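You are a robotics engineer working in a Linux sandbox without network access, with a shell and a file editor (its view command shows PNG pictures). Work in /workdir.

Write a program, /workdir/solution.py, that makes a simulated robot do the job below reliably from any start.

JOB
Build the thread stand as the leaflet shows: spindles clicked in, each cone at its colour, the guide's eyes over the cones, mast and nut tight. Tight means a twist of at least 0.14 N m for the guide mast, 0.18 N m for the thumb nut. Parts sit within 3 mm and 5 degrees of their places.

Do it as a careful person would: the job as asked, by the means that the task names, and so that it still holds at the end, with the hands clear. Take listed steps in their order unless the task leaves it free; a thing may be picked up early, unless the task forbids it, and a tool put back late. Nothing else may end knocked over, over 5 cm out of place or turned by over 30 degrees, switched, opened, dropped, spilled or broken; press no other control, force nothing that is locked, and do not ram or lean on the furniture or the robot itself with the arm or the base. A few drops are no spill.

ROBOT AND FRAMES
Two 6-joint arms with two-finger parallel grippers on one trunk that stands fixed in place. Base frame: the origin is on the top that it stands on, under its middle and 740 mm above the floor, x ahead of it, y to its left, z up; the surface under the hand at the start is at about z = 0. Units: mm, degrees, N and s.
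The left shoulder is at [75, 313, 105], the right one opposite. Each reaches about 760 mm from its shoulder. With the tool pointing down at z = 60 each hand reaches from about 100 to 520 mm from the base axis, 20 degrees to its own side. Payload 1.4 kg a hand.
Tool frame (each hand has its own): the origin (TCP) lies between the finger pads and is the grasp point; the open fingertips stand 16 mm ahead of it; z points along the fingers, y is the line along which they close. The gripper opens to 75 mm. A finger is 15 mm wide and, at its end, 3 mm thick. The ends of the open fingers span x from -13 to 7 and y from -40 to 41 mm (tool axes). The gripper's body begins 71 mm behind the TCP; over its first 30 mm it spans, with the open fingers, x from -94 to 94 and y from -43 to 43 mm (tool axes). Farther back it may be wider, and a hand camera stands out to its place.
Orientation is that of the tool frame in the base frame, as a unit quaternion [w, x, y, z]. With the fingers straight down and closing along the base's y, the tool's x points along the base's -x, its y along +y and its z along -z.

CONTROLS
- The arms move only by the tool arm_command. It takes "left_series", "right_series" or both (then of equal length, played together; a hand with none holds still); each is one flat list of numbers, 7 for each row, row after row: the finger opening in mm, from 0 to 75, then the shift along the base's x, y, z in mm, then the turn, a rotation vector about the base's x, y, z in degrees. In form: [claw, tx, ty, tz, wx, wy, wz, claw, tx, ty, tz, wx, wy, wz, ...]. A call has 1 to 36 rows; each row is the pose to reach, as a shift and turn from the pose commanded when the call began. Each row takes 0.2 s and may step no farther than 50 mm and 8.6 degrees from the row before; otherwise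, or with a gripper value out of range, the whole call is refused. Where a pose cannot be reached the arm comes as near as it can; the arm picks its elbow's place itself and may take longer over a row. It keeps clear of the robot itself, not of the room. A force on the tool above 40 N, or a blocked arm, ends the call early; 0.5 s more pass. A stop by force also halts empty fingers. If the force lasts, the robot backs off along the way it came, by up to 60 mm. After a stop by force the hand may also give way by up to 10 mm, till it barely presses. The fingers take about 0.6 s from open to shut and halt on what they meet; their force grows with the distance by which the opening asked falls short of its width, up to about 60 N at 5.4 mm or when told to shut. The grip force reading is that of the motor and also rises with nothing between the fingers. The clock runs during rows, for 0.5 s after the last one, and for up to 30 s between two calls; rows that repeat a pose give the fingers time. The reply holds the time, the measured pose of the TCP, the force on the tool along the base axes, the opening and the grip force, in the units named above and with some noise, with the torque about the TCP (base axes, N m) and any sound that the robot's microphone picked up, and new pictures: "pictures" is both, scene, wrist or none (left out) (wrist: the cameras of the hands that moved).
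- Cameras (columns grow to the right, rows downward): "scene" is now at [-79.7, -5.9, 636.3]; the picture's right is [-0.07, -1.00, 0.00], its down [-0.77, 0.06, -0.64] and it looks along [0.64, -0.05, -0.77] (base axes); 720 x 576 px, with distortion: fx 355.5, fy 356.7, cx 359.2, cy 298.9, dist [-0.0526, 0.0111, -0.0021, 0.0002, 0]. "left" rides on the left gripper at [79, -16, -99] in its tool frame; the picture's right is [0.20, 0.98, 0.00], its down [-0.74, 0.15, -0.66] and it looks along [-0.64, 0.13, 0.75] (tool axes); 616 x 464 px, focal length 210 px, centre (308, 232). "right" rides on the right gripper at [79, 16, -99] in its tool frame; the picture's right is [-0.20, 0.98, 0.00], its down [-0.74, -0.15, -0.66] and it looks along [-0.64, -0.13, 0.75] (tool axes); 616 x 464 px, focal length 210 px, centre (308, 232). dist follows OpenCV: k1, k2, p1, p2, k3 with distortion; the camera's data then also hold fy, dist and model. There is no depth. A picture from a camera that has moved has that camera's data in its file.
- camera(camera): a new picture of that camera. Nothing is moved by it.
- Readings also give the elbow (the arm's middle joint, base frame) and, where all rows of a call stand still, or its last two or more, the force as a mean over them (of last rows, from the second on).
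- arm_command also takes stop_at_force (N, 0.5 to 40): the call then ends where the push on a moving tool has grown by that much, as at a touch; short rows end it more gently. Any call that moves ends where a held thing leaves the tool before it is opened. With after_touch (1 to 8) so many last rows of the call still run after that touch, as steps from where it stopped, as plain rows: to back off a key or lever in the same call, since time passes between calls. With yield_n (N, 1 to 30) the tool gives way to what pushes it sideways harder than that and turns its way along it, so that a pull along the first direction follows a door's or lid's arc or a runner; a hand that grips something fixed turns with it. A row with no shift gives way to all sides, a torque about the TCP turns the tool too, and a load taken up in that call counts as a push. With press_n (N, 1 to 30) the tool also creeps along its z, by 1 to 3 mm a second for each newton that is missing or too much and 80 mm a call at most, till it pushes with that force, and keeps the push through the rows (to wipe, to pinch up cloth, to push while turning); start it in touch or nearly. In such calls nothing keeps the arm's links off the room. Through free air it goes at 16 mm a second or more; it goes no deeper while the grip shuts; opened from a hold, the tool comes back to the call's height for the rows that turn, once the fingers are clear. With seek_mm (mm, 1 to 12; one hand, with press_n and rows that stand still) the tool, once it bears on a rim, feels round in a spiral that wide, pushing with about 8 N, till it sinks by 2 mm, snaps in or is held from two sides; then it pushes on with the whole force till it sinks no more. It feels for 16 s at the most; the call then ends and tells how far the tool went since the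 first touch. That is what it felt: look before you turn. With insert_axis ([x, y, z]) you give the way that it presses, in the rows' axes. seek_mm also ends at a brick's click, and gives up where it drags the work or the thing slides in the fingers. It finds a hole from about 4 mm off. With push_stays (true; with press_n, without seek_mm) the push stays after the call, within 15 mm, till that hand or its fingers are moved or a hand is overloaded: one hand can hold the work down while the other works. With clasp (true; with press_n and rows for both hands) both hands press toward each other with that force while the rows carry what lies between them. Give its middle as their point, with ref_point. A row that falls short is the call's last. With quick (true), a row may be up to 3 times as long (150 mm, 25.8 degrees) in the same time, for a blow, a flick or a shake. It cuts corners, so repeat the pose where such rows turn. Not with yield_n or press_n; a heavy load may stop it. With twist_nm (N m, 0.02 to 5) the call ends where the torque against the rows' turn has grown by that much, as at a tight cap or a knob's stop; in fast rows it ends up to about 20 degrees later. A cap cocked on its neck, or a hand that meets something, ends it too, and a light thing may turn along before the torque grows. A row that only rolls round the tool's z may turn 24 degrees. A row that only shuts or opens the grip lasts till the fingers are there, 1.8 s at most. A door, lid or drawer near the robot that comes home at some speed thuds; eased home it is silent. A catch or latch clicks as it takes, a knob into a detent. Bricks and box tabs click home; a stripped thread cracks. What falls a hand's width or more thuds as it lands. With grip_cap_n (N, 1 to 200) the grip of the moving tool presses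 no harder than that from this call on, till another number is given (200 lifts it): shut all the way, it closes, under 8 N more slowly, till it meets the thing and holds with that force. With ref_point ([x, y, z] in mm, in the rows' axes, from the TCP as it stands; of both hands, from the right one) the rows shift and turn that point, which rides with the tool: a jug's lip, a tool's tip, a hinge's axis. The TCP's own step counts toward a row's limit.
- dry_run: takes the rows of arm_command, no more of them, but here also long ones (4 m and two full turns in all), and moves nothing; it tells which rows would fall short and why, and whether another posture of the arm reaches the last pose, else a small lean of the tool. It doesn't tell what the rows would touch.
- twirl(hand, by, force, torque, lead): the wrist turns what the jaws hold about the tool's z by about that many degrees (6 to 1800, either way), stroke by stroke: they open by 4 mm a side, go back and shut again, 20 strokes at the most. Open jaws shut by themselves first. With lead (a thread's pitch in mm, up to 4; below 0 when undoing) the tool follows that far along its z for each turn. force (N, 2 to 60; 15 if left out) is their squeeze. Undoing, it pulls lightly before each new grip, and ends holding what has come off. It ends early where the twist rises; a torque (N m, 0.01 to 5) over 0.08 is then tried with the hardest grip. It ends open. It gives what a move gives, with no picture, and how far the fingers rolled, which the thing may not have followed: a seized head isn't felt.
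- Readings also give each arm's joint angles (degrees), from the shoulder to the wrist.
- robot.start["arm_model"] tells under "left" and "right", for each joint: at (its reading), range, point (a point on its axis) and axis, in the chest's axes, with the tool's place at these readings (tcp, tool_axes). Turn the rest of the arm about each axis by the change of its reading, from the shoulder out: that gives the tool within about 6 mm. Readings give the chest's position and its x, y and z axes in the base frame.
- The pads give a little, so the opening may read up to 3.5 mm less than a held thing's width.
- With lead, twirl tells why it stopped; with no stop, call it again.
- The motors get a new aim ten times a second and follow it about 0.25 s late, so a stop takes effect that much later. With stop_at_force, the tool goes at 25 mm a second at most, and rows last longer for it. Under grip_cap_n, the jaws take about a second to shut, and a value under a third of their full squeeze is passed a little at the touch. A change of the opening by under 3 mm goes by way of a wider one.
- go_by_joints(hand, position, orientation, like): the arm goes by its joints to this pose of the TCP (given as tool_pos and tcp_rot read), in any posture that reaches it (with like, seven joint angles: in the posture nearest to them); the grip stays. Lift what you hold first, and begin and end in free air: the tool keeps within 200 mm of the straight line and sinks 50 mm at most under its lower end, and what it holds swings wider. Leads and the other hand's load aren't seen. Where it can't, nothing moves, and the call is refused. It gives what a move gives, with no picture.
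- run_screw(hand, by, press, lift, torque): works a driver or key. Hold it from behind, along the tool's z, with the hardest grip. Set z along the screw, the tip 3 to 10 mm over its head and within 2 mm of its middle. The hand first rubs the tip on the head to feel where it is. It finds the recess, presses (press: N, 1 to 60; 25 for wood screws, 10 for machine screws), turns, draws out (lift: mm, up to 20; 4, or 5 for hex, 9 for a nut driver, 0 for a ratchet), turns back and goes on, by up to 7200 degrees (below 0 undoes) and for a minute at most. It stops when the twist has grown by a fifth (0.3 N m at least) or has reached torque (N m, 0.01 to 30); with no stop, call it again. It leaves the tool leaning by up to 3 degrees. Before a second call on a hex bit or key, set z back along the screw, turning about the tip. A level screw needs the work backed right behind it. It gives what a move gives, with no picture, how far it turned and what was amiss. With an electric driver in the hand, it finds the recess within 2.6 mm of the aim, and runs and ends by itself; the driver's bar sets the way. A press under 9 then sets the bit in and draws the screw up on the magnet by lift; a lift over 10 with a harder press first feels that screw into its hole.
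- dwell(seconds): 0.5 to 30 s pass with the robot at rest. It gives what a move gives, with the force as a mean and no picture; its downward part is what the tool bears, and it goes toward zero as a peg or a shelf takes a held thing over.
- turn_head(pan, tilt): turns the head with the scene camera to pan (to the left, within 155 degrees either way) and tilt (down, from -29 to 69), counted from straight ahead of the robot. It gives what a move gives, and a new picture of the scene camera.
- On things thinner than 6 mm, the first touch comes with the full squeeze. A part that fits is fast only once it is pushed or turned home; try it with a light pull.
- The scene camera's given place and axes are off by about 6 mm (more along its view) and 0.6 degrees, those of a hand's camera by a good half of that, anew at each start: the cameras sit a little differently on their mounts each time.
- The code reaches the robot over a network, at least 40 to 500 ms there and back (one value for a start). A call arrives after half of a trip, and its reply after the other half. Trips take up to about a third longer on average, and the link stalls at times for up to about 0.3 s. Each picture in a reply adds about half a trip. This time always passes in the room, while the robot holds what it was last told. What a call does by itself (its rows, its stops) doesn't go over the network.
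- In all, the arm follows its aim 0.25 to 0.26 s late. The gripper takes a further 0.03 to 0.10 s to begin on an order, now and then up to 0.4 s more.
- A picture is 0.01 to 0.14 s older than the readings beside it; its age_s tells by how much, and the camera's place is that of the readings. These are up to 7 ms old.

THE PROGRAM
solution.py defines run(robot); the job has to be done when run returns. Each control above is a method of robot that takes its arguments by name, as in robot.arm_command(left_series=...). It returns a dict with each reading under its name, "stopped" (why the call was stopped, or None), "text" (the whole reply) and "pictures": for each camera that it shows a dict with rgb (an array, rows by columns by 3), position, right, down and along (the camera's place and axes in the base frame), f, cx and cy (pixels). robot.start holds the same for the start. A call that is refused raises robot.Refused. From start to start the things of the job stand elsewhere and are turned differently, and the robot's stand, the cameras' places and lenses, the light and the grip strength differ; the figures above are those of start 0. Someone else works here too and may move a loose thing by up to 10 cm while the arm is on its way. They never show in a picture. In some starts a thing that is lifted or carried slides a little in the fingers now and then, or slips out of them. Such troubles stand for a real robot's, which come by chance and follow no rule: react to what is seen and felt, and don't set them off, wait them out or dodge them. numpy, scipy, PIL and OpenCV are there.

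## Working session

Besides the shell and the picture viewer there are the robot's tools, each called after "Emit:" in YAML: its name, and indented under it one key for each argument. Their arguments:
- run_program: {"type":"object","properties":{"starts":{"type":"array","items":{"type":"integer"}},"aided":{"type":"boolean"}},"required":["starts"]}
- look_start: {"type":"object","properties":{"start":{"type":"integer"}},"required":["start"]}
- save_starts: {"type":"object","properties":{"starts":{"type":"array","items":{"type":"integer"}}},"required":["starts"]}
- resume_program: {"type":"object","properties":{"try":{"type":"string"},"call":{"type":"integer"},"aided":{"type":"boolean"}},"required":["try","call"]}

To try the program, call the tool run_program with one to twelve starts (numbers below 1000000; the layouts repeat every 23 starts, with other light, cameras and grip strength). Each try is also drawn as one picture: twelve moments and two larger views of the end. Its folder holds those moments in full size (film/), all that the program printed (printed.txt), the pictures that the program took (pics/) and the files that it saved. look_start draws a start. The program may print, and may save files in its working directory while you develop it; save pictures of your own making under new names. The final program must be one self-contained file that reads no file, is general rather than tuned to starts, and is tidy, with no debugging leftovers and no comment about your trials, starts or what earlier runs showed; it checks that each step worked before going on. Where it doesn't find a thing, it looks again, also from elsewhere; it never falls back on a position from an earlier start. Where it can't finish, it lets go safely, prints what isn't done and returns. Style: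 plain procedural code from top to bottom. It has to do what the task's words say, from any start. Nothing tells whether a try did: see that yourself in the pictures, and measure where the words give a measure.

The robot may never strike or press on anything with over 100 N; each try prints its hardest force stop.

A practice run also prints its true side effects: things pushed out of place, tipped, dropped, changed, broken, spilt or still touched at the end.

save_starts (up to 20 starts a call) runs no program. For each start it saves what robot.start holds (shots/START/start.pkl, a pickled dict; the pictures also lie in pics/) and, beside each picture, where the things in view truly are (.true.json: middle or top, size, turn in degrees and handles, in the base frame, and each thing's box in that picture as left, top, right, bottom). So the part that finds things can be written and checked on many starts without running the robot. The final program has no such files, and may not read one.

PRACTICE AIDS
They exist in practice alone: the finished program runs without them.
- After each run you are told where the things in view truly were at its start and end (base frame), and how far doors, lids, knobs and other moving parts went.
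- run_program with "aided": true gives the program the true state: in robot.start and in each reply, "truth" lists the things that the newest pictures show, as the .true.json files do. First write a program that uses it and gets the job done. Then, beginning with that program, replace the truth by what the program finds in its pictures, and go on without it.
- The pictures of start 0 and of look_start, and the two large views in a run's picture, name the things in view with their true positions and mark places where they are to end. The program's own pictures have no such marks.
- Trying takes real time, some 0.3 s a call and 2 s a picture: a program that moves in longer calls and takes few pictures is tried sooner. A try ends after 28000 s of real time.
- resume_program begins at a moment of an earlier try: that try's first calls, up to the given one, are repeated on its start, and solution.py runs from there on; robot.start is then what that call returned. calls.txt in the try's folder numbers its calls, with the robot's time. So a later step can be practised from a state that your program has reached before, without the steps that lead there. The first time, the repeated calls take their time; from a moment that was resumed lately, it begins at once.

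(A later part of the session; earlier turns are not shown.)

```bash
cd /workdir; cat src/p1*.py src/p2*.py
```

```text
"""Builds the thread stand: mast, spindles, felt pads, adapters, cones, guide and thumb nut.

Every part is a known solid whose outline is fitted in the pictures. One Kalman filter holds the
places of the parts together with the errors of the arms and cameras, so each look also calibrates.
Lengths are in mm and angles in radians unless a name says otherwise.
"""
import cv2
import numpy as np
from scipy.spatial.transform import Rotation

# ------------------------------------------------------------------ geometry

DEG = np.pi / 180
UP = np.array([0.0, 0.0, 1.0])
norm = np.linalg.norm


def rot_x(angle):
    c, s = np.cos(angle), np.sin(angle)
    return np.array([[1, 0, 0], [0, c, -s], [0, s, c]])


def rot_y(angle):
    c, s = np.cos(angle), np.sin(angle)
    return np.array([[c, 0, s], [0, 1, 0], [-s, 0, c]])


def rot_z(angle):
    c, s = np.cos(angle), np.sin(angle)
    return np.array([[c, -s, 0], [s, c, 0], [0, 0, 1]])


def turn(vector):
    return cv2.Rodrigues(np.array(vector, float))[0]


def turn_vector(matrix):
    return Rotation.from_matrix(matrix).as_rotvec()


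def chain(outer, inner):
    """A pose is (position, rotation matrix); this puts inner into the frame that holds outer."""
    return outer[0] + outer[1] @ inner[0], outer[1] @ inner[1]


def invert(pose):
    return -pose[0] @ pose[1], pose[1].T


def raised(pose, height):
    return pose[0] + height * UP, pose[1]


def wrap(angle, period=2 * np.pi):
    return (angle + period / 2) % period - period / 2


def heading(matrix):
    return np.arctan2(matrix[1, 0], matrix[0, 0])


def lean(pose):
    return np.arccos(np.clip(pose[1][2, 2], -1, 1))


def ramp(value, low, high):
    return np.clip((value - low) / (high - low), 0, 1)


# ------------------------------------------------------------------ the arms

SIDE = {"left": 1.0, "right": -1.0}
OTHER = {"left": "right", "right": "left"}
SHOULDER = {hand: np.array([60.0, 300 * side, 105.0]) for hand, side in SIDE.items()}
UPPER_ARM = np.array([0.0, 0.0, 264.0])
FOREARM = np.array([-60.0, 0.0, 245.0])
WRIST = np.array([0.0, 0.0, 74.0])
TOOL = np.array([43.9, 0.0, 166.3])
JOINT_LOW = np.array([-145, -85, 26, -88, -88, -118]) * DEG
JOINT_HIGH = np.array([145, 115, 172, 88, 88, 118]) * DEG
CAMERA_AXES = Rotation.from_matrix([[0.2030, -0.7386, -0.6428], [0.9792, 0.1531, 0.1333],
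                                    [0.0, -0.6565, 0.7543]]).as_matrix()
MOUNT = {hand: (np.array([78.5, -16.1 * side, -99.5]),
                np.diag([1, side, 1]) @ CAMERA_AXES @ np.diag([side, 1, 1])) for hand, side in SIDE.items()}


def links(hand, joints):
    """The poses of upper arm, forearm, wrist and tool."""
    swing = rot_z(joints[0])
    upper = SHOULDER[hand] + 20 * swing[:, 0], swing @ rot_y(joints[1])
    fore = chain(upper, (UPPER_ARM, rot_y(joints[2])))
    wrist = chain(fore, (FOREARM, rot_y(joints[3])))
    palm = chain(wrist, (WRIST, rot_x(joints[4]) @ rot_z(joints[5])))
    return upper, fore, wrist, (palm[0] + palm[1] @ TOOL, palm[1])


def forward(hand, joints):
    return links(hand, joints)[3]


def inverse(hand, pose):
    """The joint angles for a tool pose; beyond the reach they lie outside the joints' ranges."""
    palm = pose[0] - pose[1] @ TOOL - SHOULDER[hand]
    swing = np.arctan2(palm[1], palm[0])
    axes = rot_z(-swing) @ pose[1]
    pitch = np.arctan2(axes[0, 2], axes[2, 2]) % (2 * np.pi)
    out = np.hypot(palm[0], palm[1]) - 20 - WRIST[2] * np.sin(pitch)
    high = palm[2] - WRIST[2] * np.cos(pitch)
    first, second = UPPER_ARM[2], np.hypot(FOREARM[0], FOREARM[2])
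    bend = np.arccos(min(max((out ** 2 + high ** 2 - first ** 2 - second ** 2) / (2 * first * second), -1), 1))
    shoulder = np.arctan2(out, high) - np.arctan2(second * np.sin(bend), first + second * np.cos(bend))
    elbow = bend + np.arctan2(-FOREARM[0], FOREARM[2])
    return np.array([swing, shoulder, elbow, pitch - shoulder - elbow,
                     -np.arcsin(min(max(axes[1, 2], -1), 1)), np.arctan2(axes[1, 0], axes[1, 1])])


def joint_margin(joints):
    return min((joints - JOINT_LOW).min(), (JOINT_HIGH - joints).min())


def weight_torques(joints):
    """Roughly what the arm's own weight puts on each joint, in N m."""
    pitch = joints[1] + joints[2] + joints[3]
    wrist = 1.9 * np.sin(pitch)
    elbow = wrist + 5.2 * np.sin(joints[1] + joints[2] - 14 * DEG)
    aside = np.sin(joints[4]) * np.cos(pitch)
    return np.array([0, elbow + 8.4 * np.sin(joints[1]), elbow, wrist, 0.2 * aside + 0.2 * np.tanh(4 * aside), 0])


def balls_along(start, end, radius, spacing):
    count = int(norm(np.subtract(end, start)) / spacing) + 2
    return np.c_[np.linspace(start, end, count), np.full(count, radius)]


FINGER_BALLS = np.vstack([balls_along((back + r, r, z), (6.5 - r, r, z), r, 1.5 * r) for z, back, r in (
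    (14, -5, 2), (10, -9, 2.2), (5, -14, 2.8), (-1, -20, 3.5), (-9, -28, 5), (-19, -40, 7), (-32, -60, 9),
    (-52, -95, 13))] + [balls_along((-84, 29, -60), (-22, 29, -60), 12, 16)])
BODY_BALLS = np.vstack([balls_along((x, -38, -80), (x, 38, -80), 11, 13) for x in (-10, -28, -46, -65, -84)]
                       + [balls_along((x, -30, -65), (x, 30, -65), 8, 12) for x in (-20, -42, -64, -86)]
                       + [balls_along((-48, 0, -105), (-44, 0, -170), 36, 25),
                          balls_along((-15, -4, -116), (75, -15, -108), 5, 9), [[85, -17, -106, 17]]])


def hand_balls(hand, gap):
    """Balls (x, y, z, radius) in the tool's frame: those of the gripper's body and camera, and those of its fingers."""
    finger = FINGER_BALLS + [0, gap / 2, 0, 0]
    return BODY_BALLS * [1, SIDE[hand], 1, 1], np.vstack([finger, finger * [1, -1, 1, 1]])


def placed(pose, balls):
    return np.c_[balls[:, :3] @ pose[1].T + pose[0], balls[:, 3]]


LINK_BALLS = (np.vstack([balls_along((0, 0, 30), (0, 0, 200), 38, 35), [[0, 0, 225, 50], [0, 0, 264, 52]]]),
              np.vstack([balls_along((-60, 0, 40), FOREARM, 38, 35), [[-25, 0, 20, 48]]]),
              np.array([[0, 0, 0, 45], [0, 0, 45, 40], [-62, 0, 74, 42], [-50, 0, 35, 35]], float))


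# ------------------------------------------------------------------ the parts

COLOURS = ("red", "blue", "green", "yellow")
CORNERS = np.array([[1, 1, 0], [1, -1, 0], [-1, -1, 0], [-1, 1, 0]], float)
PLATE_TOP = 17.0
PLATE_HALF = 104.8
HOLE_OFFSET = 56.0
DOT_OFFSET = 89.3
RACK_PITCH = 44.0
RACK_FLOOR = 9.0
RACK_TOP = 24.0


def solid(colour, profile, creases=(), at=(0, 0, 0), axes=np.eye(3)):
    """A turned body. Its profile of (radius, height) runs out along the bottom, up, and in along the top."""
    return dict(colour=colour, profile=np.array(profile, float), creases=creases, pose=(np.array(at, float), axes))


def cone_shape(colour):
    return [solid("grey", [(0, 0), (27.5, 0), (27.2, 8), (0, 8)]),
            solid(colour, [(0, 8), (27, 8), (20, 95), (0, 95)]),
            solid("grey", [(0, 95), (12.8, 95), (11.6, 105), (9, 105), (9, 95)], creases=(3,))]


SHAPES = {
    "plate": [solid("steel", [(0, 0), (4, 0), (4, 13), (0, 13)])],
    "mast": [solid("steel", [(0, 0), (17, 0), (10, 14), (7, 14), (7, 145), (14, 145), (14, 164), (12.5, 165),
                             (2.5, 165), (2.5, 191), (0, 191)])],
    "spindle": [solid("steel", [(0, 0), (4, 0), (4, 12), (6, 12), (6, 101), (5, 104), (2.5, 106), (0, 106)])],
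    "pad": [solid("dark", [(6.6, 0), (27.8, 0), (27.8, 10), (6.6, 10), (6.6, 0)], creases=(3,))],
    "adapter": [solid("dark", [(6.6, 0), (17.5, 0), (17.5, 6), (12.3, 34), (6.6, 34), (6.6, 0)], creases=(4,))],
    "guide": [solid("dark", [(3.3, 0), (15, 0), (15, 16), (3.3, 16), (3.3, 0)], creases=(3,))]
             + [solid("light", [(4, 0), (8, 0), (8, 4), (4, 4), (4, 0)], at=HOLE_OFFSET * corner) for corner in CORNERS]
             + [solid("wire", [(0, 15), (2, 15), (2, 70), (0, 70)], at=(0, 0, 2),
                      axes=rot_z((45 + 90 * k) * DEG) @ rot_y(90 * DEG)) for k in range(4)],
    "nut": [solid("brass", [(0, 0), (8, 0), (8, 12), (15, 12), (15, 22.5), (13.5, 24), (0, 24)])],
    **{colour: cone_shape(colour) for colour in COLOURS},
}


def frusta_of(shape):
    """Rows of (foot x y z, axis x y z, length, foot radius, top radius) that fill a shape."""
    rows = []
    for body in shape:
        place, axes = body["pose"]
        for (r0, z0), (r1, z1) in zip(body["profile"], body["profile"][1:]):
            if z1 > z0:
                rows.append([*(place + z0 * axes[:, 2]), *axes[:, 2], z1 - z0, r0, r1])
    return np.array(rows)


FRUSTA = {kind: frusta_of(shape) for kind, shape in SHAPES.items()}
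HEIGHT = {kind: max(body["profile"][:, 1].max() for body in shape if body["colour"] != "wire")
          for kind, shape in SHAPES.items()}


def frusta_at(kind, pose):
    rows = FRUSTA[kind]
    return np.c_[rows[:, :3] @ pose[1].T + pose[0], rows[:, 3:6] @ pose[1].T, rows[:, 6:]]


# ------------------------------------------------------------------ what is believed

BELIEF = {"mean": np.zeros(0), "cov": np.zeros((0, 0)), "slots": {}}
PARTS = {}
ARMS = {}
ARM_SPREAD = np.r_[np.array([1.0, 1.2, 1.5, 2.5, 3.0, 2.0]) * DEG,        # zero error of each joint
                   np.array([0, 0.04, 0.04, 0.20, 0.6, 0]) * DEG,         # its give for each N m
                   np.array([0.06, 0.03, 0.02, 0.04, 0.06, 0.06]) * DEG,  # its play
                   2, 2, 6, np.full(3, 0.35 * DEG),                       # the camera's seat
                   3, 3, 3, np.array([1.2, 1.2, 0.1]) * DEG]              # the arm's footing
ARM_MEAN = np.r_[np.zeros(6), np.array([0, 0.06, 0.02, 0.35, 1.2, 0]) * DEG,
                 np.array([-0.13, -0.04, 0, -0.03, -0.06, -0.09]) * DEG, np.zeros(12)]
POSTURE_SPREAD = np.array([0.08, 0.1, 0.1, 0.2, 0.2, 0.15]) * DEG


def believe(name, spread, mean=0.0):
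    """Starts the unknowns of this name afresh, independent of all others."""
    if name not in BELIEF["slots"]:
        BELIEF["slots"][name] = len(BELIEF["mean"]) + np.arange(len(spread))
        BELIEF["mean"] = np.pad(BELIEF["mean"], (0, len(spread)))
        BELIEF["cov"] = np.pad(BELIEF["cov"], (0, len(spread)))
    slot = BELIEF["slots"][name]
    BELIEF["mean"][slot] = mean
    BELIEF["cov"][slot] = BELIEF["cov"][:, slot] = 0
    BELIEF["cov"][slot, slot] = np.square(spread)


def doubt(name, spread, keep=1.0):
    slot = BELIEF["slots"][name]
    BELIEF["mean"][slot] *= keep
    BELIEF["cov"][slot] *= keep
    BELIEF["cov"][:, slot] *= keep
    BELIEF["cov"][slot, slot] += np.square(spread)


def value(name):
    return BELIEF["mean"][BELIEF["slots"][name]]


def pose_spread(sideways, height, tilt_deg, yaw_deg):
    return np.array([sideways, sideways, height, tilt_deg * DEG, tilt_deg * DEG, yaw_deg * DEG])


def start_belief():
    BELIEF.update(mean=np.zeros(0), cov=np.zeros((0, 0)), slots={})
    PARTS.clear()
    believe("scene", np.r_[3.5, 3.5, 9, np.full(3, 0.45 * DEG)])
    for hand in SIDE:
        believe(hand, ARM_SPREAD, ARM_MEAN)
        believe(hand + " posture", POSTURE_SPREAD)
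        ARMS[hand] = dict(joints=None, slack=np.zeros(6), gap=75.0)


def note_joints(hand, joints):
    """Takes in a new reading: the play shifts sides, and what held for the last posture fades."""
    arm = ARMS[hand]
    if arm["joints"] is not None:
        change = joints - arm["joints"]
        arm["slack"] = np.clip(arm["slack"] + change / (0.2 * DEG), -1, 1)
        keep = np.exp(-norm(change) / (40 * DEG) - 0.05 * min(norm(change) / DEG, 1))
        doubt(hand + " posture", POSTURE_SPREAD * np.sqrt(1 - keep ** 2), keep)
    arm["joints"] = joints


def note_reply(reply):
    for hand, side in SIDE.items():
        if hand + "_tool_pos" in reply:
            read = np.delete(reply[hand + "_joint angles"], 2) - [0, 0, 0, 0, 90, 0]
            by_joints = forward(hand, read * [-side, 1, 1, 1, -side, -side] * DEG)[1]
            axes = Rotation.from_quat(np.roll(reply[hand + "_tcp_rot"], -1)).as_matrix()
            axes = turn(0.3 * turn_vector(by_joints @ axes.T)) @ axes
            note_joints(hand, inverse(hand, (np.array(reply[hand + "_tool_pos"], float), axes)))
            ARMS[hand].update(gap=reply[hand + "_finger_gap"], force=np.array(reply[hand + "_wrist_force"]),
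                              torque=np.array(reply[hand + "_wrist_torque"]))


def joint_error(hand, joints):
    """How far the links truly stand from what the motors read."""
    errors = value(hand)
    return (errors[:6] + errors[6:12] * weight_torques(joints) + errors[12:18] * ARMS[hand]["slack"]
            + value(hand + " posture"))


def footing(hand):
    error = value(hand)[24:]
    axes = turn(error[3:])
    return SHOULDER[hand] + error[:3] - axes @ SHOULDER[hand], axes


def pose_at(hand, joints):
    """Where the tool truly is when the motors read these angles."""
    return chain(footing(hand), forward(hand, joints + joint_error(hand, joints)))


def joints_for(hand, pose):
    """What the motors read when the tool truly is at this pose."""
    joints = inverse(hand, chain(invert(footing(hand)), pose))
    return joints - joint_error(hand, joints - joint_error(hand, joints))


def tool_pose(hand):
    return pose_at(hand, ARMS[hand]["joints"])


def arm_balls(hand, joints, gap):
    """Balls that fill the upper arm, forearm, wrist, gripper and fingers: five arrays in the base frame."""
    foot = footing(hand)
    poses = [chain(foot, pose) for pose in links(hand, joints + joint_error(hand, joints))]
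    return [placed(pose, balls) for pose, balls in zip(poses + poses[3:], LINK_BALLS + hand_balls(hand, gap))]


def camera_seat(hand):
    error = value(hand)[18:24]
    return chain(MOUNT[hand], (error[:3], turn(error[3:])))


def camera_pose(view):
    name = view["camera"]
    if name == "scene":
        return chain(view["given"], (value(name)[:3], turn(value(name)[3:])))
    return chain(pose_at(name, view["joints"]), camera_seat(name))


def set_part(name, kind, pose, spread, holder=None):
    """Puts a part at a pose in the base frame, or in the frame of the hand or the plate that holds it."""
    PARTS.setdefault(name, {}).update(kind=kind, pose=pose, holder=holder, misses=0)
    believe(name, spread)


def own_pose(name):
    (place, axes), error = PARTS[name]["pose"], value(name)
    return place + error[:3], turn(error[3:]) @ axes


def frame_of(holder):
    if holder is None:
        return np.zeros(3), np.eye(3)
    return tool_pose(holder) if holder in SIDE else part_pose(holder)


def part_pose(name):
    return chain(frame_of(PARTS[name]["holder"]), own_pose(name))


def sensitivity(pose_of, names):
    """How a pose (shift, turn) depends on the unknowns of these parts, arms and cameras."""
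    base = pose_of()
    rows = np.zeros((6, len(BELIEF["mean"])))
    names = [name for name in names if name]
    for name in set(names + [hand + " posture" for hand in names if hand in SIDE]):
        for index in BELIEF["slots"][name]:
            BELIEF["mean"][index] += 1e-4
            place, axes = pose_of()
            BELIEF["mean"][index] -= 1e-4
            change = axes @ base[1].T
            rows[:, index] = np.r_[place - base[0], change[2, 1], change[0, 2], change[1, 0]] / 1e-4
    return rows


def hand_over(name, holder):
    """From now on the part rides with this hand or the plate or, with None, stays where it is."""
    def pose_of():
        return chain(invert(frame_of(holder)), part_pose(name))
    slot = BELIEF["slots"][name]
    mapping = np.eye(len(BELIEF["mean"]))
    mapping[slot] = sensitivity(pose_of, [name, holder, PARTS[name]["holder"]])
    PARTS[name].update(pose=pose_of(), holder=holder)
    BELIEF["mean"][slot] = 0
    BELIEF["cov"] = mapping @ BELIEF["cov"] @ mapping.T


def fuse(rows, information, pull):
    """The Kalman step for a measurement of rows @ unknowns, given in information form."""
    cross = BELIEF["cov"] @ rows.T
    gain = cross @ np.linalg.inv(np.eye(len(rows)) + information @ rows @ cross)
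    BELIEF["mean"] += gain @ pull
    cov = BELIEF["cov"] - gain @ information @ cross.T
    BELIEF["cov"] = (cov + cov.T) / 2
```

```bash
cd /workdir; cat src/p3*.py
```

```text
# ------------------------------------------------------------------ pictures

TINTS = ("steel", "grey", "dark", "light", "brass") + COLOURS
WOOD = {}
RACK_HOLES = []
POSTS = np.array([[0, 0, 0, *UP, 90, 52, 40], [0, 0, 60, -0.28, 0, 0.96, 300, 24, 24]]
                 + [[*SHOULDER[hand][:2], 0, *UP, 135, 46, 46] for hand in SIDE]
                 + [[SHOULDER[hand][0], SHOULDER[hand][1] + aside, 0, *UP, 4, 50, 50] for hand in SIDE for aside in (-70, 70)])
SAMPLES = np.random.default_rng(0).standard_normal((1500, 6))
NEAR_FINGER = np.array([(6, 0, 16), (6, 3, 16), (-4, 0, 16), (6, 26, -60), (6, 2, -60), (-48, 0, -22),
                        (-70, 0, -60), (-14, 38, -66)], float)
PALM_CORNERS = np.array([(x, y * half, z) for y in (-1, 1) for x, half, z in (
    (2, 46, -72), (2, 46, -90), (-14, 46, -58), (-94, 46, -54), (-40, 56, -90), (-14, 40, -150))], float)


def project(view, local):
    """Pixels of points given in the camera's frame."""
    depth = np.maximum(local[..., 2], 5)
    x, y = local[..., 0] / depth, local[..., 1] / depth
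    if view["dist"].any():
        k1, k2, p1, p2 = view["dist"][:4]
        r2 = np.minimum(x * x + y * y, 4)
        scale = 1 + r2 * (k1 + k2 * r2) + 2 * p1 * y + 2 * p2 * x
        x, y = x * scale + p2 * r2, y * scale + p1 * r2
    lens = view["lens"]
    return np.stack([x * lens[0, 0] + lens[0, 2], y * lens[1, 1] + lens[1, 2]], -1)


def pixels_of(view, points):
    eye, axes = camera_pose(view)
    return project(view, (points - eye) @ axes)


def points_at_height(view, pixels, height):
    """Where the pixels' rays come down to a height; far away for rays that do not."""
    eye, axes = camera_pose(view)
    flat = cv2.undistortPoints(np.array(pixels, float).reshape(-1, 1, 2), view["lens"], view["dist"])[:, 0]
    rays = np.c_[flat, np.ones(len(flat))] @ axes.T
    return eye + rays * (abs(eye[2] - height) / np.maximum(-rays[:, 2:], 1e-3))


def on_table(points):
    return (points[:, 0] > 20) & (points[:, 0] < 700) & (points[:, 1] > -720) & (points[:, 1] < 900)


def robot_mask(view):
    """The pixels that the robot itself fills, and the picture's rim."""
    mask = np.ones(view["rgb"].shape[:2], np.uint8)
    mask[4:-4, 4:-4] = 0
    eye, axes = camera_pose(view)
    for hand, arm in ARMS.items():
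        if hand == view["camera"]:
            seat = camera_seat(hand)
            finger = NEAR_FINGER + [0, arm["gap"] / 2, 0]
            for corners in (finger, finger * [1, -1, 1], PALM_CORNERS):
                hull = cv2.convexHull(project(view, (corners - seat[0]) @ seat[1]).round().astype(np.int32))
                cv2.fillConvexPoly(mask, hull, 1)
                cv2.polylines(mask, [hull], True, 1, 4)
        else:
            balls = np.vstack(arm_balls(hand, arm["joints"], arm["gap"]))
            local = (balls[:, :3] - eye) @ axes
            for pixel, depth, radius in zip(project(view, local), local[:, 2], balls[:, 3]):
                if depth > 60:
                    cv2.circle(mask, pixel.astype(int), int(view["lens"][0, 0] * radius / depth + 2), 1, -1)
    return mask > 0


def tint_maps(light, red, warm):
    """How much each pixel looks like each of TINTS, from its brightness and hue relative to the wood."""
    def near(centre_red, centre_warm, inner, outer):
        return ramp(np.hypot(red - centre_red, warm - centre_warm), outer, inner)
    grey = near(-0.16, -0.3, 0.12, 0.29)
    dark = np.maximum(grey, ramp(light, -0.8, -1.3) * near(-0.1, -0.2, 0.3, 0.45)) * ramp(light, 0.05, -0.55)
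    return np.stack([0 * grey, grey, dark, grey * ramp(light, -0.7, 0), near(0.17, 0.6, 0.28, 0.52),
                     near(1.1, -0.2, 0.45, 0.9), near(-0.65, -0.9, 0.33, 0.62), near(-0.85, 0.2, 0.32, 0.62),
                     near(-0.02, 0.75, 0.28, 0.58)])


def edge_maps(tones):
    """The strength, from 0 to 1, of an edge across each of eight directions."""
    tones = tones * np.float32([1, 1.3, 1.3])
    across, down = (cv2.Sobel(tones, cv2.CV_32F, dx, 1 - dx, scale=1 / 8) for dx in (1, 0))
    xx, xy, yy = (across * across).sum(-1), (across * down).sum(-1), (down * down).sum(-1)
    maps = []
    for angle in np.arange(8) * np.pi / 8:
        c, s = float(np.cos(angle)), float(np.sin(angle))
        strength = c * c * xx + 2 * c * s * xy + s * s * yy
        maps.append(strength / (strength + 0.05 ** 2 + 4 * (xx + yy - strength)))
    return np.stack(maps)


def make_view(camera, picture):
    """A picture with its camera's data and the maps that the fits work on."""
    axes = Rotation.from_matrix(np.transpose([picture["right"], picture["down"], picture["along"]])).as_matrix()
    view = dict(camera=camera, given=(np.array(picture["position"], float), axes),
                dist=np.array(picture.get("dist", np.zeros(5)), float),
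                rgb=cv2.GaussianBlur(np.float32(picture["rgb"]), (0, 0), 0.6),
                lens=np.array([[picture["f"], 0, picture["cx"] - 0.5],
                               [0, picture.get("fy", picture["f"]), picture["cy"] - 0.5], [0, 0, 1]]))
    if camera in SIDE:
        view["joints"] = inverse(camera, chain(view["given"], invert(MOUNT[camera])))
        note_joints(camera, view["joints"])
    view["hidden"] = robot_mask(view)
    logs = np.log(view["rgb"] + 12)
    tones = np.dstack([logs.mean(-1), logs[..., 0] - logs[..., 1], logs[..., 1] - logs[..., 2]])
    rows, columns = np.array(np.nonzero(~view["hidden"][::6, ::6])) * 6
    table = tones[rows, columns][on_table(points_at_height(view, np.c_[columns, rows], 0))]
    table = table[(abs(table[:, 1] - 0.2) < 0.15) & (abs(table[:, 2] - 0.38) < 0.17)]
    if len(table) > 300:
        WOOD[camera] = np.median(table, 0)
    view["tones"] = tones - WOOD.get(camera, np.float32([4.9, 0.17, 0.32]))
    view["tints"] = tint_maps(*cv2.split(view["tones"]))
    view["edges"] = edge_maps(tones)
    return view


# ------------------------------------------------------------------ outlines

def ring(radius, spacing):
    angles = np.linspace(0, 2 * np.pi, max(int(2 * np.pi * radius / spacing), 10), endpoint=False)
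    return np.c_[np.cos(angles), np.sin(angles), 0 * angles]


def marks(points, along, outward, tint):
    """Outline samples: rows of (point, direction of the edge, outward direction, tint inside)."""
    rows = np.empty((len(points), 10))
    rows[:, :3], rows[:, 3:6], rows[:, 6:9], rows[:, 9] = points, along, outward, TINTS.index(tint)
    return rows


def moved_marks(pose, rows):
    return np.c_[rows[:, :3] @ pose[1].T + pose[0], rows[:, 3:6] @ pose[1].T, rows[:, 6:9] @ pose[1].T, rows[:, 9]]


def body_outline(body, eye, spacing):
    """The rims and flanks of a turned body that stand out for an eye given in the body's frame."""
    profile, tint = body["profile"], body["colour"]
    steps = np.diff(profile, axis=0)
    normals = steps[:, ::-1] * [1, -1] / norm(steps, axis=1)[:, None]
    found = []
    for index in range(1, len(profile) - 1):
        (radius, height), before, after = profile[index], normals[index - 1], normals[index]
        if before[0] * after[1] - before[1] * after[0] > 0:
            radial = ring(radius, spacing)
            sight = np.c_[radial @ eye - radius, np.full(len(radial), eye[2] - height)]
            faces = (sight @ before > 0).astype(int) + (sight @ after > 0)
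            for spokes, inside in ((radial[faces == 1], tint), (radial[(faces == 2) & (index in body["creases"])], "steel")):
                outward = spokes * (before + after)[0] + UP * (before + after)[1]
                found.append(marks(spokes * radius + height * UP, spokes @ rot_z(np.pi / 2), outward, inside))
    for (radius, height), step, normal in zip(profile, steps, normals):
        if step[1] > 2:
            cosine = (radius - normal[1] * (eye[2] - height) / normal[0]) / max(norm(eye[:2]), 1e-6)
            count = int(norm(step) / spacing) + 1
            flank = [radius, height] + step * (np.arange(count)[:, None] + 0.5) / count
            for sign in (-1, 1) if abs(cosine) < 1 else ():
                spoke = rot_z(np.arctan2(eye[1], eye[0]) + sign * np.arccos(cosine))[:, 0]
                plane = np.array([spoke, UP])
                found.append(marks(flank @ plane, step @ plane / norm(step), normal @ plane, tint))
    return np.vstack(found)


def plate_outline(eye, spacing):
    """The plate's colour dots, its holes and its far edges."""
    found = []
    for corner, colour in zip(CORNERS, PARTS["plate"]["colours"]):
        for offset, radius, tint in ((DOT_OFFSET, 10.3, colour), (HOLE_OFFSET, 4.9, "dark")):
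            spokes = ring(radius, 0.7 * spacing)
            found.append(marks(offset * corner + radius * spokes, spokes @ rot_z(np.pi / 2), spokes, tint))
    for quarter in range(4):
        outward, along, _ = rot_z(quarter * np.pi / 2).T
        if eye @ outward < PLATE_HALF:
            found.append(marks(PLATE_HALF * outward + np.arange(-90, 90, 2.5 * spacing)[:, None] * along,
                               along, outward, "light"))
    return found


def blocked(eye, points, frusta, margin):
    """Whether the line from each point to the eye passes through one of the frusta, grown by a margin."""
    if not len(frusta):
        return np.zeros(len(points), bool)
    rays, starts = eye - points, points[:, None] - frusta[:, :3]
    axis, length, foot, top = frusta[:, 3:6], frusta[:, 6], frusta[:, 7], frusta[:, 8]
    level, climb = (starts * axis).sum(-1), rays @ axis.T + 1e-9
    ends = (-margin - level) / climb, (length + margin - level) / climb
    first, last = np.maximum(np.minimum(*ends), 0), np.minimum(np.maximum(*ends), 1)
    radius, growth = foot + margin + (top - foot) / length * level, (top - foot) / length * climb
    a = (rays ** 2).sum(-1)[:, None] - climb ** 2 - growth ** 2
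    b = (starts * rays[:, None]).sum(-1) - level * climb - radius * growth
    c = (starts ** 2).sum(-1) - level ** 2 - radius ** 2
    least = np.min([t * (a * t + 2 * b) + c for t in (first, last, np.clip(-b / (a + 1e-9), first, last))], 0)
    return ((least < 0) & (first < last)).any(1)


def whole_outline(view, kind, pose, pitch):
    """A part's outline, sampled every few pixels: points, their outward directions in the picture, and tints."""
    eye, axes = camera_pose(view)
    local_eye = (eye - pose[0]) @ pose[1]
    spacing = pitch * norm(local_eye - HEIGHT[kind] / 2 * UP) / view["lens"][0, 0]
    if kind == "plate":
        rows = plate_outline(local_eye, spacing)
    else:
        rows = [moved_marks(body["pose"], body_outline(body, (local_eye - body["pose"][0]) @ body["pose"][1], spacing))
                for body in SHAPES[kind] if body["colour"] != "wire"]
    rows = np.vstack(rows)
    rows = moved_marks(pose, rows[~blocked(local_eye, rows[:, :3], FRUSTA[kind], -0.3)])
    local = (rows[:, :3] - eye) @ axes
    pixels = project(view, local)
    normals = (project(view, local + 0.1 * rows[:, 3:6] @ axes) - pixels)[:, ::-1] * [1, -1]
    normals *= np.sign(((project(view, local + 0.1 * rows[:, 6:9] @ axes) - pixels) * normals).sum(1))[:, None]
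    normals /= norm(normals, axis=1)[:, None] + 1e-12
    return rows[:, :3], normals, rows[:, 9].astype(int)


def outline(view, kind, pose, others, pitch=2.5):
    """That much of an outline as nothing hides, and what share of the whole it is."""
    eye, axes = camera_pose(view)
    points, normals, tints = whole_outline(view, kind, pose, pitch)
    local = (points - eye) @ axes
    shown = ~lookup(view["hidden"][None], 0, project(view, local)) & (local[:, 2] > 25)
    shown[shown] = ~blocked(eye, points[shown], others, 1.0)
    return points[shown], normals[shown], tints[shown], shown.sum() / max(len(shown), 1)


def lookup(maps, layers, pixels):
    columns = np.clip(pixels[..., 0] + 0.5, 0, maps.shape[2] - 1).astype(int)
    rows = np.clip(pixels[..., 1] + 0.5, 0, maps.shape[1] - 1).astype(int)
    return maps[layers, rows, columns]


def match(view, pixels, normals, tints, reach=1.5):
    """How well each outline sample lies on an edge that has the part's colour on its inner side."""
    directions = np.round(np.arctan2(normals[:, 1], normals[:, 0]) * 8 / np.pi).astype(int) % 8
    edge = lookup(view["edges"], directions, pixels)
    inside = lookup(view["tints"], tints, pixels - reach * normals)
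    outside = lookup(view["tints"], tints, pixels + reach * normals)
    return np.where(tints == 0, edge, 0.5 * edge * (0.3 + 0.7 * inside) + 0.5 * (inside - 0.8 * outside))


def standing_frusta(*without):
    """All that is known to stand about or be held, as frusta."""
    found = [frusta_at(part["kind"], part_pose(name)) for name, part in PARTS.items() if name not in without]
    rack = [[[*place[:2], 0, *UP, RACK_TOP, 16, 16]] for place in RACK_HOLES if "rack" not in without]
    return np.vstack(found + rack + [POSTS])


# ------------------------------------------------------------------ fitting a part to a picture

def pixel_rates(view, points, centre):
    """The points' pixels, and how these move with a shift of the part and a turn about its centre."""
    pixels = pixels_of(view, points)
    moves = [np.tile(unit, (len(points), 1)) for unit in np.eye(3)] + [np.cross(unit, points - centre) for unit in np.eye(3)]
    return pixels, (pixels_of(view, points + 1e-4 * np.array(moves)) - pixels) / 1e-4


def nudged(pose, change):
    return pose[0] + change[:3], turn(change[3:]) @ pose[1]


def edge_offsets(view, pixels, normals, width):
    """How far along its normal each sample lies from the likeliest edge, and how clear that edge is."""
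    steps = np.arange(-5, 5.1, 0.5)
    lines = pixels[:, None] + normals[:, None] * steps[:, None]
    aside = normals[:, None, ::-1] * [0.8, -0.8]
    shades = sum(cv2.remap(view["rgb"], np.float32(lines + k * aside), None, cv2.INTER_CUBIC) for k in (-1, 0, 1)) / 3
    slope = norm(shades[:, 2:] - shades[:, :-2], axis=2) / (norm(shades, axis=2).mean(1)[:, None] + 25)
    before, middle, after = slope[:, :-2], slope[:, 1:-1], slope[:, 2:]
    merit = np.sqrt(middle) * (middle >= before) * (middle > after) * np.exp(-0.5 * (steps[2:-2] / width) ** 2)
    best = np.arange(len(pixels)), merit.argmax(1)
    bend = np.minimum(before[best] - 2 * middle[best] + after[best], -1e-9)
    offsets = steps[2:-2][best[1]] + np.clip(0.25 * (before[best] - after[best]) / bend, -0.25, 0.25)
    return offsets, ramp(middle[best], 0.02, 0.09) * (merit[best] > 0)


def rough_fits(view, kind, pose, others, root):
    """A few poses, in units of the prior's spread, at which the outline matches best."""
    points, normals, tints, _ = outline(view, kind, pose, others, 4)
    if len(points) < 6:
        return []
    pixels, rates = pixel_rates(view, points, pose[0])
    rates = np.float32(root.T @ rates.reshape(6, -1))
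    span = np.sqrt((rates ** 2).sum() / len(points))
    seeds, scale = np.zeros((1, 6)), 1.3
    while span * scale > 0.8:
        count = len(SAMPLES) if span > 3 else 300
        trials = np.vstack([seeds, seeds[np.arange(count) % len(seeds)] + scale * SAMPLES[:count]])
        moves = (np.float32(trials) @ rates).reshape(len(trials), -1, 2)
        scores = match(view, np.float32(pixels) + moves, np.float32(normals), tints).mean(1) - 0.004 * (trials ** 2).sum(1)
        seeds = []
        while len(seeds) < 6 and scores.max() > -1:
            best = scores.argmax()
            seeds.append(trials[best])
            scores[((moves - moves[best]) ** 2).sum(2).mean(1) < 1.5 ** 2] = -1
        seeds, scale = np.array(seeds), scale / 2.5
    return list(seeds[:3])


def fine_fit(view, kind, pose, others, root, guess):
    """Slides the outline onto the picture's edges, from a guess in units of the prior's spread."""
    for width in (2.0, 1.5, 1.2):
        trial = nudged(pose, root @ guess)
        points, normals, tints, share = outline(view, kind, trial, others)
        if len(points) < 10:
            return None
        pixels, rates = pixel_rates(view, points, trial[0])
        offsets, clear = edge_offsets(view, pixels, normals, width)
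        design = np.c_[(rates * normals).sum(2).T @ root, np.full(len(points), 0.15)]
        wanted = offsets + design[:, :6] @ guess
        misses = offsets
        for _ in range(4):
            weights = clear / (1 + (misses / (0.4 * width)) ** 2) ** 2 / (0.45 ** 2 + 0.05 ** 2 * len(points))
            information = design.T @ (design * weights[:, None])
            pull = design.T @ (weights * wanted)
            solution = np.linalg.solve(information + np.eye(7), pull)
            misses = wanted - design @ solution
        guess = solution[:6]
    swell = information[:6, 6] / (information[6, 6] + 1)
    return dict(guess=guess, share=share, count=len(points), pose=nudged(pose, root @ guess),
                information=information[:6, :6] - np.outer(swell, information[6, :6]), pull=pull[:6] - swell * pull[6],
                snug=float(np.mean(np.minimum(2 * clear, 1) / (1 + (misses / 0.8) ** 4))),
                score=float(match(view, pixels, normals, tints).mean()))


def evidence(fit, cov):
    """The log likelihood of a fit under a prior of this covariance."""
    spread = np.eye(6) + cov @ fit["information"]
    return (fit["pull"] @ np.linalg.solve(spread, cov @ fit["pull"]) - np.linalg.slogdet(spread)[1]) / 2


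def measure(view, name, least=0.45, loose=np.zeros(6), learn=True):
    """Fits a part to a picture and takes the fit in. True: seen, False: not there, None: not in view.

    With loose, the part may have slid by about that much; the fit itself tells whether it has.
    """
    part, pose, camera = PARTS[name], part_pose(name), camera_pose(view)
    others = standing_frusta(name)
    points, _, _, share = outline(view, part["kind"], pose, others)
    if len(points) < 12 or share < 0.15:
        return None
    rows = sensitivity(lambda: chain(camera, chain(invert(camera_pose(view)), part_pose(name))),
                       [name, view["camera"], part["holder"]])
    blur = np.diag(pose_spread(0.05 + 0.12 * norm(pose[0] - camera[0]) / view["lens"][0, 0], 0.2, 0.08, 0.08) ** 2)
    firm, slide = rows @ BELIEF["cov"] @ rows.T + blur, rows[:, BELIEF["slots"][name]] * loose
    root = np.linalg.cholesky(firm + slide @ slide.T)
    whiten = np.linalg.inv(root)
    guesses = rough_fits(view, part["kind"], pose, others, root) + [np.zeros(6)] * bool(loose.any())
    fits = list(filter(None, (fine_fit(view, part["kind"], pose, others, root, guess) for guess in guesses)))
    if not fits:
        return None
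    for fit in fits:
        fit["slid"] = evidence(fit, np.eye(6)) > evidence(fit, whiten @ firm @ whiten.T) + 6
    fit = max(fits, key=lambda fit: fit["snug"] + fit["score"] - 0.008 * fit["guess"] @ fit["guess"] - 0.03 * fit["slid"])
    view.setdefault("fits", {})[name] = f"{fit['snug']:.2f}/{fit['score']:.2f}/{share:.1f}/{norm(fit['guess']):.1f}" + " SLID" * bool(fit["slid"])  # dbg
    if fit["snug"] < least or (fit["score"] < 0.7 * least and fit["snug"] < 0.8) or norm(fit["guess"]) > 6:
        if share < 0.5:
            return None
        part["misses"] += 1
        return False
    part["misses"] = 0
    if fit["slid"]:
        doubt(name, loose)
    if learn:
        soften = np.linalg.inv(np.eye(6) + fit["information"] @ whiten @ blur @ whiten.T)
        fuse(whiten @ rows, soften @ fit["information"], soften @ fit["pull"])
    return True
```

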